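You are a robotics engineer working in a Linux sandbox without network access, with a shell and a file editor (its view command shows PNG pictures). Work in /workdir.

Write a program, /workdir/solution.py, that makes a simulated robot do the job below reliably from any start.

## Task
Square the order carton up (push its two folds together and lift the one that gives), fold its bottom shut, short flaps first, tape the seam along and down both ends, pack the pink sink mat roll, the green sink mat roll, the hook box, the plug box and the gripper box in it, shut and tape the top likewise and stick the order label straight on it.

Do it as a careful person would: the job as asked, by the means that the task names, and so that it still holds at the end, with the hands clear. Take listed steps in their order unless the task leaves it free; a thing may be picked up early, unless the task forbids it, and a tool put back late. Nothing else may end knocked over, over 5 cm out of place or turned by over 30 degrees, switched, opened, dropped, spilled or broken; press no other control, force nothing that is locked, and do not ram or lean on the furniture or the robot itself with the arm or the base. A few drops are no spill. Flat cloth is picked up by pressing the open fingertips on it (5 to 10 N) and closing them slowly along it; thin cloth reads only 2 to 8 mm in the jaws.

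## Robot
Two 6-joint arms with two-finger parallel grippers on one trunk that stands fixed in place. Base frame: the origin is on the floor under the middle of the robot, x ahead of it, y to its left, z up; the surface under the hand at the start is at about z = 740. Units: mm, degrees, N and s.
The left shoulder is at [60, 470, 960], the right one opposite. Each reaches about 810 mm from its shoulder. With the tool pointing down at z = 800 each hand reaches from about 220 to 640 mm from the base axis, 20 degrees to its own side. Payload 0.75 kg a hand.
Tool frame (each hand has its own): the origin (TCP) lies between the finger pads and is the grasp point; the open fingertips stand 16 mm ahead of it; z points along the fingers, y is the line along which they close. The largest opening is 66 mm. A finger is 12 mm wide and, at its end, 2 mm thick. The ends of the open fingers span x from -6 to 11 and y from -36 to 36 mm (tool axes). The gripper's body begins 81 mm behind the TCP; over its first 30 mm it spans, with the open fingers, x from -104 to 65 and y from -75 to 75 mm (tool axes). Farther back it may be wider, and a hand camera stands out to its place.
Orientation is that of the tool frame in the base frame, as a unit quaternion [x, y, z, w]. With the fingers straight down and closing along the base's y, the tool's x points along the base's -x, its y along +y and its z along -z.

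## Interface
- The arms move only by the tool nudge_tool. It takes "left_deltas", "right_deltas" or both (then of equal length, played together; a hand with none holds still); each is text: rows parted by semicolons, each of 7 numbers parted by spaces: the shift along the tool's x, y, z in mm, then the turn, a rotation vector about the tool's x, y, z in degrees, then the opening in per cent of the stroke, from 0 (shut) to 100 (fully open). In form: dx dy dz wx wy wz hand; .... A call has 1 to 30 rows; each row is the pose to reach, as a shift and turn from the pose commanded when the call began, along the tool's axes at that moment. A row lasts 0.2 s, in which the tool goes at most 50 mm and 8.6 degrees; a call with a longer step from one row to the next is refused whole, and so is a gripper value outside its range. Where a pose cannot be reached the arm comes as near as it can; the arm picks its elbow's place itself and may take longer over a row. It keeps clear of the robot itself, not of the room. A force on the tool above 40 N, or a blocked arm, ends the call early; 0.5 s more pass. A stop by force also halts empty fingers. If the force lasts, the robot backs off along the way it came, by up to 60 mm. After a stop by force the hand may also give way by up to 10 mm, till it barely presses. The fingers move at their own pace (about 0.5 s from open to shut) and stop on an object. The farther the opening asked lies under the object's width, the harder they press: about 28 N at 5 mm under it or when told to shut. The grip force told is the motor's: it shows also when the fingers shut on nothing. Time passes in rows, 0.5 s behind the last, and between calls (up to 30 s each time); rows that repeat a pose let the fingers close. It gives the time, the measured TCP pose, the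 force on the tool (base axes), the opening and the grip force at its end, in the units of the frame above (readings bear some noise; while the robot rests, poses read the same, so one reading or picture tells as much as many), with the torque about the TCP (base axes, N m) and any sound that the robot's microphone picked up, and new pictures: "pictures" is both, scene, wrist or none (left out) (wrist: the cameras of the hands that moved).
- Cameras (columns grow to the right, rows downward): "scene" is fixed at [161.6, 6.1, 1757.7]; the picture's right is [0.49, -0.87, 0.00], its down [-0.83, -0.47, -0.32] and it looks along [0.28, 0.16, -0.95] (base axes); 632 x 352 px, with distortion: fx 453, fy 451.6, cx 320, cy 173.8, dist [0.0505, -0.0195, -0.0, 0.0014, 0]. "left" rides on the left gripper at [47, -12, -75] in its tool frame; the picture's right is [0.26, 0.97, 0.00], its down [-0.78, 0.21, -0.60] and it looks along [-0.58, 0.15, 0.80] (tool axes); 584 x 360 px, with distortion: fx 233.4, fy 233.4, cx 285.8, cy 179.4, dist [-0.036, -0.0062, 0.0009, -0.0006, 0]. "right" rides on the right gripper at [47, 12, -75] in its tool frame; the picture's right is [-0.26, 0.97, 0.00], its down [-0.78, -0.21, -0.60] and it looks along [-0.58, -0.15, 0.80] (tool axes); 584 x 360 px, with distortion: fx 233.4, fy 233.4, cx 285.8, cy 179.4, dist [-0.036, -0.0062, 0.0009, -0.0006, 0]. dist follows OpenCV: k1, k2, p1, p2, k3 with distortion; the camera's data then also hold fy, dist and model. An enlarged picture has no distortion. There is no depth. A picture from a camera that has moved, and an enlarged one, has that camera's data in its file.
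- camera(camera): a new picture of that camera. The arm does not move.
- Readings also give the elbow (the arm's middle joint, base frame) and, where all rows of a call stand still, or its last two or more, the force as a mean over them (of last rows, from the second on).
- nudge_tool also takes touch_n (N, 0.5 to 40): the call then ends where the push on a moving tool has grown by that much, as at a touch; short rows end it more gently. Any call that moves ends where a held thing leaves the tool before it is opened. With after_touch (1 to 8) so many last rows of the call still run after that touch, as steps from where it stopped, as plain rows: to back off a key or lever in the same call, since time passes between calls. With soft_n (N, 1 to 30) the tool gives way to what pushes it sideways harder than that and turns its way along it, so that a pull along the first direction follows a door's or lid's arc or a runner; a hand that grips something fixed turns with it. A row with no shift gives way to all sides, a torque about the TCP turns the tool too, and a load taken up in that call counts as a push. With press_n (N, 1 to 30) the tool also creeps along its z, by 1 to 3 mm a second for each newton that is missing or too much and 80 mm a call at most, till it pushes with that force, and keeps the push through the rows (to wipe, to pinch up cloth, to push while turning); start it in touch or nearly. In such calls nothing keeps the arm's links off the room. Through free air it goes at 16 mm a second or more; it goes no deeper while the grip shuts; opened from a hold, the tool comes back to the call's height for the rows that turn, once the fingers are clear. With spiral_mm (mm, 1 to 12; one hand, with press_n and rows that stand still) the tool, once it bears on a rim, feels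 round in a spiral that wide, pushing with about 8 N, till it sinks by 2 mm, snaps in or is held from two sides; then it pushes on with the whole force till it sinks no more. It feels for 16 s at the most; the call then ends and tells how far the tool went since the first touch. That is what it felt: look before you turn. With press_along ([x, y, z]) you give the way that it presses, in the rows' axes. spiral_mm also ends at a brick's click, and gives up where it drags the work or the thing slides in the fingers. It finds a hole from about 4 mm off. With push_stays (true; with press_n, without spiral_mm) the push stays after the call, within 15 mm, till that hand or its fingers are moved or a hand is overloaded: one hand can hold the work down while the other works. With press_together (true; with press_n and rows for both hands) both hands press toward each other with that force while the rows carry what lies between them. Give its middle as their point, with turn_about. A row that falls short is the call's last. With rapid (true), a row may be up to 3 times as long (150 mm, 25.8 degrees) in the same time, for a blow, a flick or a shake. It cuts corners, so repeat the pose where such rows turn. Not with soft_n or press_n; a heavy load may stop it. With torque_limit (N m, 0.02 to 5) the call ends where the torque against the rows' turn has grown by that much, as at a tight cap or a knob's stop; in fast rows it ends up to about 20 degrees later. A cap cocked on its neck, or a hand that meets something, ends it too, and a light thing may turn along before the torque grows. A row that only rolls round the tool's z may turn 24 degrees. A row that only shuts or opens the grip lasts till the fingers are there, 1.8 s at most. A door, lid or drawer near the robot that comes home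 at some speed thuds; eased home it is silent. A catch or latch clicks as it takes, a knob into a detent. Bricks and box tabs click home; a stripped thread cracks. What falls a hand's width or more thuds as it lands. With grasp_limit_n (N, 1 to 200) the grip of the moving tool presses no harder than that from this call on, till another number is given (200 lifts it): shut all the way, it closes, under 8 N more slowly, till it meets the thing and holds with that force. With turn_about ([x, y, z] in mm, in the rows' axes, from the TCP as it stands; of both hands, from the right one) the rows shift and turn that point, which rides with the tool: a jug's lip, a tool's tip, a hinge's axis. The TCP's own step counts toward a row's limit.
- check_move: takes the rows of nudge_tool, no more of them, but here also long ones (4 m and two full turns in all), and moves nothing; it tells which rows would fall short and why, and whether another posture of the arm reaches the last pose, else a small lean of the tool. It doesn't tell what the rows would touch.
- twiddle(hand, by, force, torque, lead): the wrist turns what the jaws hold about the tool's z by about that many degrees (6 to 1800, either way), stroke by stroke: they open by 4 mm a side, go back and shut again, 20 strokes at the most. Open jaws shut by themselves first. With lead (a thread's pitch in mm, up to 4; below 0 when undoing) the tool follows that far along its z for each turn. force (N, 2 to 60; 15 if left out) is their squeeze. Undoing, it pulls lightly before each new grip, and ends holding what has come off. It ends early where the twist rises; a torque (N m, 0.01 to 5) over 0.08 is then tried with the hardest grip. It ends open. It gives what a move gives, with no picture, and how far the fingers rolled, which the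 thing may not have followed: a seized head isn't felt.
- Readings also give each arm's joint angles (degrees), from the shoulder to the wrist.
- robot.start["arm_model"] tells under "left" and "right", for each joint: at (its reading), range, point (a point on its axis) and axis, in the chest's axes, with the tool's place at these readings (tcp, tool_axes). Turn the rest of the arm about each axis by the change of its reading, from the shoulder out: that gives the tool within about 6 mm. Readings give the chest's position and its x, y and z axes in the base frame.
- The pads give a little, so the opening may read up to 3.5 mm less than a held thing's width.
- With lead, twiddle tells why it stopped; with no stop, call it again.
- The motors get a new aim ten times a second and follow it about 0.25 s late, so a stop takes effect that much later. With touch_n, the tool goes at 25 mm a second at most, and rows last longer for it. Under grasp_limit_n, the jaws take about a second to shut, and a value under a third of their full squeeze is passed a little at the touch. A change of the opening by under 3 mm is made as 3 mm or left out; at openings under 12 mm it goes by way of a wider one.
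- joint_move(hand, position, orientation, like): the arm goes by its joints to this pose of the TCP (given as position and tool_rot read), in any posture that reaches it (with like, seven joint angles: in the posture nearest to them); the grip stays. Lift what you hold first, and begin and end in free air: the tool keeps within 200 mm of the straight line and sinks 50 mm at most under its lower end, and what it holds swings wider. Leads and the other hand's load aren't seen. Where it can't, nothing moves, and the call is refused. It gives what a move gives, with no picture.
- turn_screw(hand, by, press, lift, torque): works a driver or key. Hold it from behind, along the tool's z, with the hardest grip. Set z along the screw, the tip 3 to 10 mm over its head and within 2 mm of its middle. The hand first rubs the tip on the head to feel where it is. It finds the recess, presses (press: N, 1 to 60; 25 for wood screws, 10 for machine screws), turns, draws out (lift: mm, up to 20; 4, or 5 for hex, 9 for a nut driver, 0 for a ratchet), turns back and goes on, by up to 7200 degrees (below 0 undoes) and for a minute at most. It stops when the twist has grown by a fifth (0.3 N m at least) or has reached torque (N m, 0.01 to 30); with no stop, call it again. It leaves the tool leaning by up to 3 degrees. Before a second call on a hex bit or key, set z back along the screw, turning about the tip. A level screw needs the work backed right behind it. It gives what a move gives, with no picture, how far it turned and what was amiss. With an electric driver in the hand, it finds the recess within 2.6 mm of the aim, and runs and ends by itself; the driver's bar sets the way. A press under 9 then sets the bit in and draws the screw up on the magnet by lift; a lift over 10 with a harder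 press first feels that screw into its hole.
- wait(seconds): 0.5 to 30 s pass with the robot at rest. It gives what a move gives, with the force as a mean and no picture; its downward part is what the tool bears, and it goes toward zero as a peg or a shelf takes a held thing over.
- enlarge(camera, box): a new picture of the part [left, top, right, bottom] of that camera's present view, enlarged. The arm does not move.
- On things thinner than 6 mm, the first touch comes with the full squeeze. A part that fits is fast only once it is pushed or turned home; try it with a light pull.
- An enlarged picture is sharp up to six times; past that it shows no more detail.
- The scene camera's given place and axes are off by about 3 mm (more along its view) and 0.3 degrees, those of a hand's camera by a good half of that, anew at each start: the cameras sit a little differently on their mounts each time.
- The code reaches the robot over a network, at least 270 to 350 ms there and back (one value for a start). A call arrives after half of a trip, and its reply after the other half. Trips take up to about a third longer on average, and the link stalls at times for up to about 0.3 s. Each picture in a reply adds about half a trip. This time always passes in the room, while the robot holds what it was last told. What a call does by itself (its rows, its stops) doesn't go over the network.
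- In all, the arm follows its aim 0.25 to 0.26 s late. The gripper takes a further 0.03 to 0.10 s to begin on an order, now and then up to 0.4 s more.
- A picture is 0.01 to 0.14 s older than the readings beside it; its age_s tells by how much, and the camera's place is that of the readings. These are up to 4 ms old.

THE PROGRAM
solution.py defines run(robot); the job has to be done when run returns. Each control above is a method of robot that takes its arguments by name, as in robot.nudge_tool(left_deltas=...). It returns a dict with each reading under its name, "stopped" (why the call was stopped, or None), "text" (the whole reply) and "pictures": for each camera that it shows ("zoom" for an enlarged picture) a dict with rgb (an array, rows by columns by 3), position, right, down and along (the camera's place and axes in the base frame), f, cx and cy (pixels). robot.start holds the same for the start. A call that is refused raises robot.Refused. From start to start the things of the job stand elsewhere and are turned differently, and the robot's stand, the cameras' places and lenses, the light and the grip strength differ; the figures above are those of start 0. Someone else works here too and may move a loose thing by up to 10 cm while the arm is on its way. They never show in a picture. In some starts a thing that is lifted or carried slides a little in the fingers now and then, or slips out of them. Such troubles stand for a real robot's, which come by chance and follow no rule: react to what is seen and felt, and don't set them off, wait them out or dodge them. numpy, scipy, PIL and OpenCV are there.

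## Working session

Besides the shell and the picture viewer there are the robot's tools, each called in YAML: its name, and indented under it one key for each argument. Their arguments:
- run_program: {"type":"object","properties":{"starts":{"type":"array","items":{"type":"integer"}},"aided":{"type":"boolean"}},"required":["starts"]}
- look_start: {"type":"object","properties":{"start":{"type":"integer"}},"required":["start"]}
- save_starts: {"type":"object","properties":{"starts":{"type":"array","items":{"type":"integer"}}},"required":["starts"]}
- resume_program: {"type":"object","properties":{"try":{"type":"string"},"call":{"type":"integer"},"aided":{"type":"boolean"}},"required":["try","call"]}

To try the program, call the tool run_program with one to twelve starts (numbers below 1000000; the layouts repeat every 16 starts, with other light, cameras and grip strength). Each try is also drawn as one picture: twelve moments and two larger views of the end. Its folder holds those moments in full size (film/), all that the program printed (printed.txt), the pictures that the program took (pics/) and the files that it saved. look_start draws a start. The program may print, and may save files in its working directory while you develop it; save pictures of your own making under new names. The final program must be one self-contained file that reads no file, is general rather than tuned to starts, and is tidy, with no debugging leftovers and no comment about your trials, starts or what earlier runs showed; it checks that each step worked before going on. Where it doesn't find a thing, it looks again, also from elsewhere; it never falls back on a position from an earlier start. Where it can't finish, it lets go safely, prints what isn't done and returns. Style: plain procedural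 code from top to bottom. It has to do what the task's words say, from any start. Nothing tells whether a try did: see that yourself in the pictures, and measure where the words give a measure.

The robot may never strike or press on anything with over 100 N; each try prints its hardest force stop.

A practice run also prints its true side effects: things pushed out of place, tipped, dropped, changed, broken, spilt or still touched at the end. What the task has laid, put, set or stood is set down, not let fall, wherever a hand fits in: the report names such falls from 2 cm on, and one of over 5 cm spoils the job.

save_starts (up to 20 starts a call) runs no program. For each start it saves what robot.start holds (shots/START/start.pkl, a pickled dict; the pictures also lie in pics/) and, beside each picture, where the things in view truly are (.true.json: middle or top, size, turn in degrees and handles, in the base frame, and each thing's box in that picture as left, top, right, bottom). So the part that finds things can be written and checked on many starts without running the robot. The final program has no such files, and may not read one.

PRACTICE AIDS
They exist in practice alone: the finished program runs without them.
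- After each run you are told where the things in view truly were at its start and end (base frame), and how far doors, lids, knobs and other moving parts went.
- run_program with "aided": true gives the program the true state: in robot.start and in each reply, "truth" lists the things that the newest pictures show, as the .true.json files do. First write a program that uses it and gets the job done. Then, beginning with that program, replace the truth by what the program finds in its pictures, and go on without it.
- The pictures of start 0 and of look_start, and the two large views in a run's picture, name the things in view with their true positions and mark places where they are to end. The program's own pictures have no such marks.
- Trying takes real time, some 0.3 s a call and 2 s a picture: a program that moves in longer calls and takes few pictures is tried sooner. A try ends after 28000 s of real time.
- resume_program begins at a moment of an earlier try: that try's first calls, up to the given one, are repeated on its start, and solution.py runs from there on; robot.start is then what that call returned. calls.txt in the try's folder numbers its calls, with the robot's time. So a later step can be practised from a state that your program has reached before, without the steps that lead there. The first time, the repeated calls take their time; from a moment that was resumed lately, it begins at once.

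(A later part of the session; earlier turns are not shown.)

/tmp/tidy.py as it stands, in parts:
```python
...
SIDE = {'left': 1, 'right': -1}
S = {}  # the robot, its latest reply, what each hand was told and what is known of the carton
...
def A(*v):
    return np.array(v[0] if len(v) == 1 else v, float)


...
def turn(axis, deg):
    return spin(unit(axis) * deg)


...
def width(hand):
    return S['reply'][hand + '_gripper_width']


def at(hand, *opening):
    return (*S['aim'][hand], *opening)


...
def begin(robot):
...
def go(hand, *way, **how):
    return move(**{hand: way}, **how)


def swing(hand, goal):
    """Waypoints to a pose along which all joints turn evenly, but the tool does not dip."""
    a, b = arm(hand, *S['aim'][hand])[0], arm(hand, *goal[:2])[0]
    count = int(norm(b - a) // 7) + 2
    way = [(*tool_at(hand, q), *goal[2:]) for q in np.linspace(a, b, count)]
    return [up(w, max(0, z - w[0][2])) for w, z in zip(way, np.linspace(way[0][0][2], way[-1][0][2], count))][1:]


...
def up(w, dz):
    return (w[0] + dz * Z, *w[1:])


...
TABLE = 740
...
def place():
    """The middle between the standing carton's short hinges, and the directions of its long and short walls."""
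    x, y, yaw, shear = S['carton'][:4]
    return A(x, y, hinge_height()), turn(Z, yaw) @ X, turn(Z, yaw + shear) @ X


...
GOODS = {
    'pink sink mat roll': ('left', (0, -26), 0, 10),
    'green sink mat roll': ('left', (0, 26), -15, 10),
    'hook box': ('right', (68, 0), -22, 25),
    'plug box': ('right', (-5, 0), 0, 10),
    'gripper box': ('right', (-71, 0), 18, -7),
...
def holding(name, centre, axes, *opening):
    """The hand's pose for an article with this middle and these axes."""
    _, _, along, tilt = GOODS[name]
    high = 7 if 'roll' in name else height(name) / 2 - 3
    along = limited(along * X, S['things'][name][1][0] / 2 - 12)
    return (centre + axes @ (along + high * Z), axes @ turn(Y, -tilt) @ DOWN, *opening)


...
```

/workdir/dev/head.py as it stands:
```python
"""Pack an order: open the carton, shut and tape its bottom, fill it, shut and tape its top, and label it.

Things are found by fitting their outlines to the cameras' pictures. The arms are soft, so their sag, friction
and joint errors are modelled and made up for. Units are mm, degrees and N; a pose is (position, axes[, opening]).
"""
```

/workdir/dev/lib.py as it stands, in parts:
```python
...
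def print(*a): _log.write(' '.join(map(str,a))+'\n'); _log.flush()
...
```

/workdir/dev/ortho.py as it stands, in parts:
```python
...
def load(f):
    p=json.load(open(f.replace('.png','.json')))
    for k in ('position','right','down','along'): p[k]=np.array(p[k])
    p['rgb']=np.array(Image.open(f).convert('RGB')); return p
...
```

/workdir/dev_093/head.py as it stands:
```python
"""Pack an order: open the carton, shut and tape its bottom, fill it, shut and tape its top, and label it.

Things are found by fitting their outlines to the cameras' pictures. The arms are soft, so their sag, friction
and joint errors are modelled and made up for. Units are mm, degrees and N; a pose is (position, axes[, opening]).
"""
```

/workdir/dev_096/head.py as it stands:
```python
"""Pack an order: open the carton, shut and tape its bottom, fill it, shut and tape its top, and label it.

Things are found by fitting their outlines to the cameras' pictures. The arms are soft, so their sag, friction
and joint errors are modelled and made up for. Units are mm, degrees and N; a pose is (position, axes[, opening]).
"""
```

View /workdir/runs/120_start151/film.png

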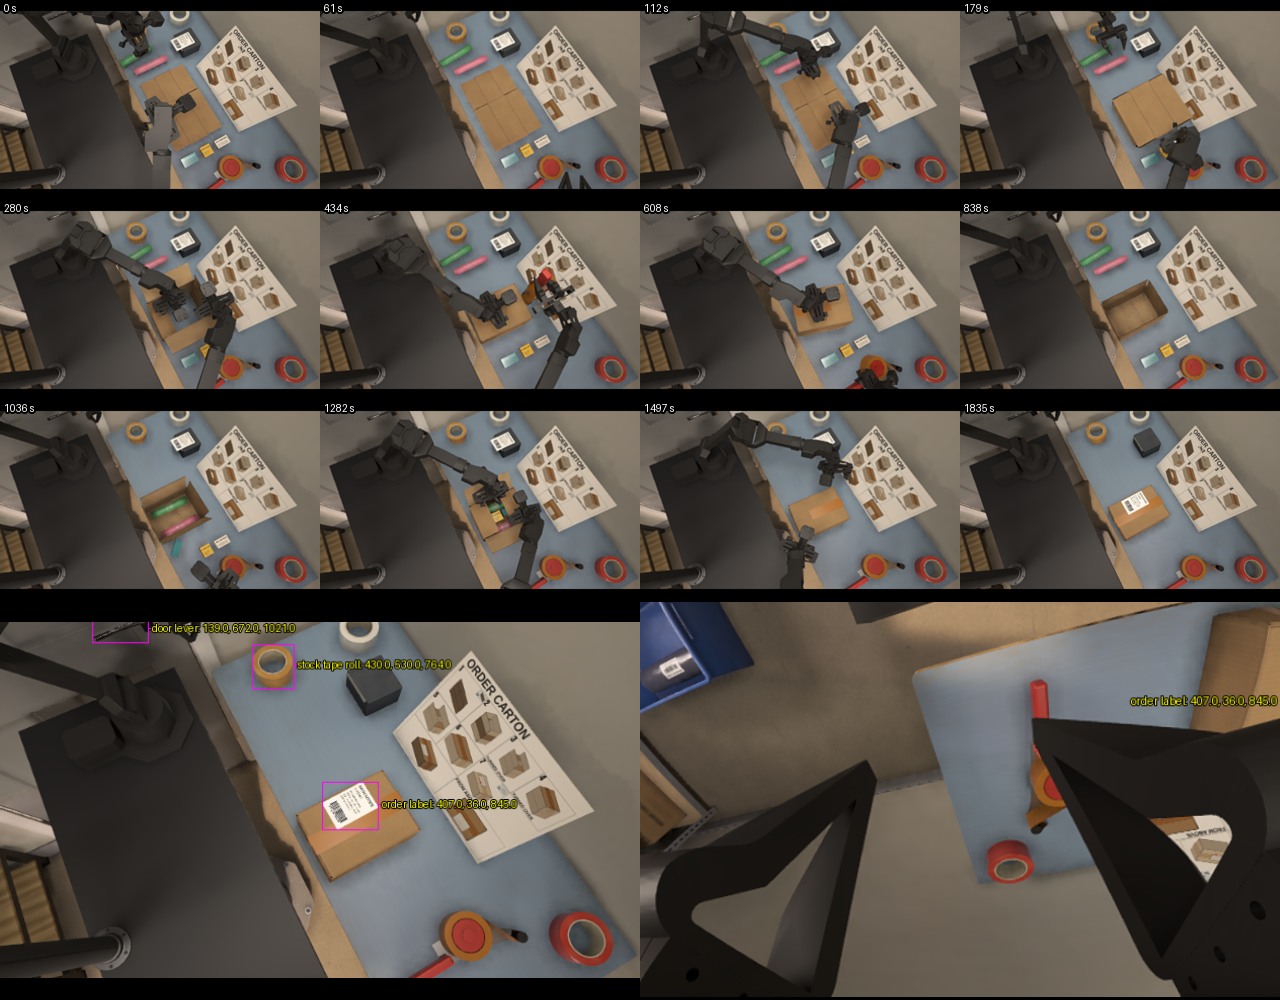

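```bash
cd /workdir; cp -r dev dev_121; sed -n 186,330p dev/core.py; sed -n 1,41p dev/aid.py
```

```text
    over = A(q[1] - 64, abs(q[3]) - 70, 25 - q[4], abs(q[5]) - 155, reach(hand, p, R) - 580)
    return np.maximum(over, 0).sum() + abs(q[5]) / 40


def shortfall(hand, p, R):
    """How far the arm stays short of a pose."""
    return norm(apart(tool_at(hand, reachable(hand, p, R, np.zeros(6))), (p, R)))


def curve(hand, a, b):
    """The way from pose a to pose b; the wrist rolls the long way round where its stop is in the way."""
    rolls = np.unwrap([arm(hand, *between(a, b, t))[0][5] for t in np.linspace(0, 1, 9)], period=360)
    extra = wrap(rolls[-1]) - rolls[-1]
    return lambda t: (between(a, b, t)[0], between(a, b, t)[1] @ turn(Z, extra * t))


def path_rows(ways, step, deg):
    """Cut the hands' ways into rows; all hands pass their waypoints together."""
    rows = {h: [] for h in ways}
    last, opening = {h: S['aim'][h] for h in ways}, dict(S['opening'])
    for k in range(max(map(len, ways.values()))):
        goal = {h: way[min(k, len(way) - 1)] for h, way in ways.items()}
        curves = {h: curve(h, last[h], goal[h]) for h in ways}
        gaps = [10 * apart(c(0.1), c(0)) for c in curves.values()]
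        count = int(max(1, *[np.ceil(max(norm(g[:3]) / step, norm(g[3:]) / deg) - 1e-6) for g in gaps]))
        for h in ways:
            opening[h] = goal[h][2] if len(goal[h]) > 2 else opening[h]
            rows[h] += [(*curves[h]((i + 1) / count), opening[h]) for i in range(count)]
        last = goal
    return rows


def send(rows, options, restore=True):
    """Send commanded poses, 30 rows a call. Tells why the arms stopped, if they did.

    A stop leaves both arms where they are, so an arm that was only holding on is given its command again.
    """
    fine = {h: [] for h in rows}
    last = {h: S['told'][h] for h in rows}
    for k in range(len(next(iter(rows.values())))):
        gaps = [apart(rows[h][k], last[h]) for h in rows]
        count = int(max(1, *[np.ceil(max(norm(g[:3]) / 48, norm(g[3:]) / 8.4)) for g in gaps]))
        for h in rows:
            fine[h] += [(*between(last[h], rows[h][k], (i + 1) / count), rows[h][k][2]) for i in range(count)]
            last[h] = rows[h][k]
    for first in range(0, len(next(iter(fine.values()))), 30):
        call = dict(options)
        for h in rows:
            p0, R0 = S['told'][h]
            part = fine[h][first:first + 30]
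            call[h + '_deltas'] = ';'.join(' '.join('%.3f' % v for v in (*(R0.T @ (p - p0)), *rotvec(R0.T @ R), g))
                                           for p, R, g in part)
            S['told'][h], S['opening'][h] = part[-1][:2], part[-1][2]
        S['reply'] = S['robot'].nudge_tool(**call)
        S['heard'] += re.findall(r'\b(rip|snap|thud)\b', S['reply']['text'])
        stopped = S['reply']['stopped']
        if stopped:
            holding_on = {h: [(*S['told'][h], S['opening'][h])] for h in HANDS if h not in rows}
            S['told'] = {h: reading(h) for h in HANDS}
            if holding_on and restore:
                send(holding_on, {}, restore=False)
            return stopped
        if 'out of reach' in S['reply']['text']:
            S['told'].update({h: shifted(pose(h), lead(h, *pose(h), S['heading'][h])) for h in rows})
            return 'out of reach'
    return None


def move(step=30, deg=7, hold=0, give=None, fix=0, free=None, options={}, **ways):
    """Take the hands through their waypoints (position, axes[, opening]).

    In free air (give=None) the error left at the end trims the following commands, and is
    corrected up to `fix` times. In touch, at most `give` mm of it are added as a push.
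    """
    rows, told = path_rows(ways, step, deg), {h: [] for h in ways}
    for h in ways:
        if give is None:
            S['push'][h] = np.zeros(6)
        before, joints = arm(h, *pose(h))[0], arm(h, *S['told'][h])[0]
        for p, R, g in rows[h]:
            if reach(h, p, R) > 594:
                print('REACH', h, round(reach(h, p, R)))
            q = arm(h, p, R)[0]
            S['heading'][h] = np.clip(S['heading'][h] + wrap(q - before) / 0.15, -1, 1)
            before = q
            ahead = lead(h, p, R, S['heading'][h]) + S['trim'][h] + S['push'][h]
            joints = reachable(h, *shifted((p, R), ahead * min(1, MOST_LEAD / norm(ahead[:3]))), joints)
            told[h].append((*tool_at(h, joints), g))
        told[h] += told[h][-1:] * hold
        S['aim'][h] = rows[h][-1][:2]
    stopped = send(told, options)
    for h in ways:
        error = apart(S['aim'][h], pose(h))
        if stopped:
            print('STOP', stopped)
            S['aim'][h], S['push'][h], S['trim'][h] = pose(h), np.zeros(6), np.zeros(6)
        elif give is None:
            if norm(error[:3]) > 15:
                print('MISS', h, np.round(error), np.round(force(h)), S['reply']['text'][:200])
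            S['trim'][h] = S['trim'][h] + np.r_[limited(error[:3], 8), limited(error[3:], 2)]
        else:
            if free is not None:
                error[:3] -= (error[:3] @ free) * free
            push = S['push'][h] + error
            S['push'][h] = np.r_[limited(push[:3], give), limited(push[3:], give / 8)]
    off = [h for h in ways if norm(miss(h)) > 2]
    if fix and off and not stopped:
        return move(give=give, fix=fix - 1, free=free, **{h: [at(h)] for h in off})
    return not stopped


def go(hand, *way, **how):
    return move(**{hand: way}, **how)


def swing(hand, goal):
    """Waypoints to a pose along which all joints turn evenly, but the tool does not dip."""
    a, b = arm(hand, *S['aim'][hand])[0], arm(hand, *goal[:2])[0]
    count = int(norm(b - a) // 7) + 2
    way = [(*tool_at(hand, q), *goal[2:]) for q in np.linspace(a, b, count)]
    return [up(w, max(0, z - w[0][2])) for w, z in zip(way, np.linspace(way[0][0][2], way[-1][0][2], count))][1:]


def grip(hand, opening, **options):
    send({hand: [(*S['told'][hand], opening)] * 2}, options)


def bear(hand, push=(0, 0, 0), point=(0, 0, 0)):
    """Have the following moves stand up to this force on the tool."""
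    S['loads'][hand]['touch'] = A(push), A(point)


def wait(seconds):
    S['reply'] = S['robot'].wait(seconds=seconds)


def up(w, dz):
    return (w[0] + dz * Z, *w[1:])


def back(w, d):
    return (w[0] - d * w[1][:, 2], *w[1:])


def tip(point, R, *opening):

import pickle,base64,zlib
_log=open('log.txt','w')
def print(*a): _log.write(' '.join(map(str,a)).replace(', ',',')+'\n'); _log.flush()
def f1(v): return np.round(A(v),1).tolist()
def i0(v): return np.round(v).astype(int).tolist()
class Proxy:
    def __init__(s,r): s.r=r; s.truth=r.start.get('truth',[]); s.fresh=False
    def __getattr__(s,k):
        f=getattr(s.r,k)
        if k in('start','Refused'): return f
        def call(**a):
            o=f(**a); s.fresh=bool(o.get('truth'))
            if s.fresh: s.truth=o['truth']
            if k=='nudge_tool':
                x=[l for l in o['text'].split('\n') if l.strip() and not l.startswith(('left_','right_','time_s','chest','truth','done','ran all','right joints','left joints','stops so'))]
                if x: print('   >>',' | '.join(x)[:200])
            return o
        return call
def ck(name):
    wait(0.5)
    d={k:v for k,v in S.items() if k not in('robot','reply')}; d['time']=S['reply']['time_s']
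    d['lens']={**d['lens'],'rgb':np.zeros(d['lens']['rgb'].shape,np.uint8)}
    pickle.dump(d,open(f'ck_{name}.pkl','wb'))
def resume(robot):
    S.update(pickle.loads(zlib.decompress(base64.b64decode(CK)))); S['robot']=Proxy(robot); S['reply']=robot.start; S.setdefault('heard',[]); S.setdefault('gun drift',np.zeros(3))
def snap(P=(420,0,830),w=230): return picture('scene',A(P),w)
def hcam(h): return picture(h)
def hzoom(h,P,w):
    p0,R=pose(h); s=SIDE[h]
    c=project(dict(position=p0+R@A(47,-12*s,-75),right=R@unit([0.26*s,0.97,0]),down=R@unit([-.78,.21*s,-.6]),along=R@unit([-.58,.15*s,.8]),f=233.4,cx=285.8,cy=179.4),P)
    try: return S['robot'].enlarge(camera=h,box=[int(max(0,c[0]-w)),int(max(0,c[1]-w*.6)),int(min(584,c[0]+w)),int(min(360,c[1]+w*.6))])['pictures']['zoom']
    except S['robot'].Refused as e: print(e)
def truth(): return {t['name'].replace('order carton ',''):t for t in S['robot'].truth}
def short(k): return {'left bottom flap':'LB','right bottom flap':'RB','front bottom flap':'FB','back bottom flap':'BB','left top flap':'LT','right top flap':'RT','front top flap':'FT','back top flap':'BT','left wall':'sh','right wall':'sh'}.get(k)
def told():
    Tt=truth()
    s=' '.join(f"{k}={v:.0f}" for k,v in sorted({short(k):t['now'] for k,t in Tt.items() if short(k) and 'now' in t}.items()) if abs(v)>2.5)
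    if 'back wall' in Tt and 'sh=' not in s: s+=f" sh={180-Tt['back wall']['now']:.0f}"
    if 'inside' in Tt: s+=f" in{i0(Tt['inside']['top'])},{Tt['inside']['yaw']:.0f}"
    return s
```

```bash
cd /workdir && python3 mk.py /tmp/tidy.py >/dev/null && cat > /tmp/stage.py <<'EOF'


def run(robot):
    global stow, see_tumbled, pick
    rng = np.random.default_rng(int(abs(sum(robot.start['left_position']) * 10 + robot.start['pictures']['scene']['f'] * 100)) + SEED)
    stow0, see0, pick0, dropped = stow, see_tumbled, pick, set()

    def truth(name=None):
        r = robot.camera(camera='scene')
        return [(t['name'][:4], np.round(t['centre']).astype(int).tolist(), round(t.get('yaw', 0))) for t in r.get('truth', [])
                if t['name'][:4] in ('hook', 'plug', 'grip', 'sink') and (name is None or t['name'][-6:] == name[-6:])]

    def stow(name):
        if name in dropped or ('roll' in name and rng.random() < 0.5):
            return stow0(name)
        dropped.add(name)
        hand, (x, y), _, _ = GOODS[name]
        C, e, t = place()
        goal = holding(name, A(*C[:2], TABLE + 230) + x * e + 15 * SIDE[hand] * t, turn(e, -15 * SIDE[hand]) @ turn(Z, S['carton'][2]))
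        go(hand, up(at(hand), TABLE + 255 - at(hand)[0][2]))
        way = swing(hand, goal)
        k = int(rng.random() * len(way) * 0.75)
        go(hand, *way[:k], *[(*w[:2], 100) for w in way[k:k + 2]])
        print('let go', name, k, len(way), round(S['reply']['time_s']))

    def see_tumbled(name, hand):
        see0(name, hand)
        print('  lies', S['things'][name][1], truth(name))

    def pick(name):
        got = pick0(name)
        if name in dropped:
            print('  picked', got, round(width(GOODS[name][0])))
        return got

    begin(robot)
    try:
        for step in (calibrate, square_up, stand_up, seal, turn_over, pack):
            step()
        print('packed', truth())
        for step in (spread, shut_short, hold_short, shut_long):
            step()
        print('shut')
    except (Trouble, robot.Refused) as trouble:
        print('Stopped', step.__name__, trouble, truth())
EOF
(cat /tmp/tidy.py; echo "SEED = 1"; cat /tmp/stage.py) > solution.py; python3 -c "import ast;ast.parse(open('solution.py').read())"; python3 - <<'EOF'
import pickle,glob
f=sorted(glob.glob('/workdir/shots/*/start.pkl'))[:1]; print(f)
d=pickle.load(open(f[0],'rb')); print(d['pictures']['scene']['f'], d['left_position'])
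EOF
```

```text
['/workdir/shots/0/start.pkl']
453.0 [345.9, 235.2, 1068.9]
```

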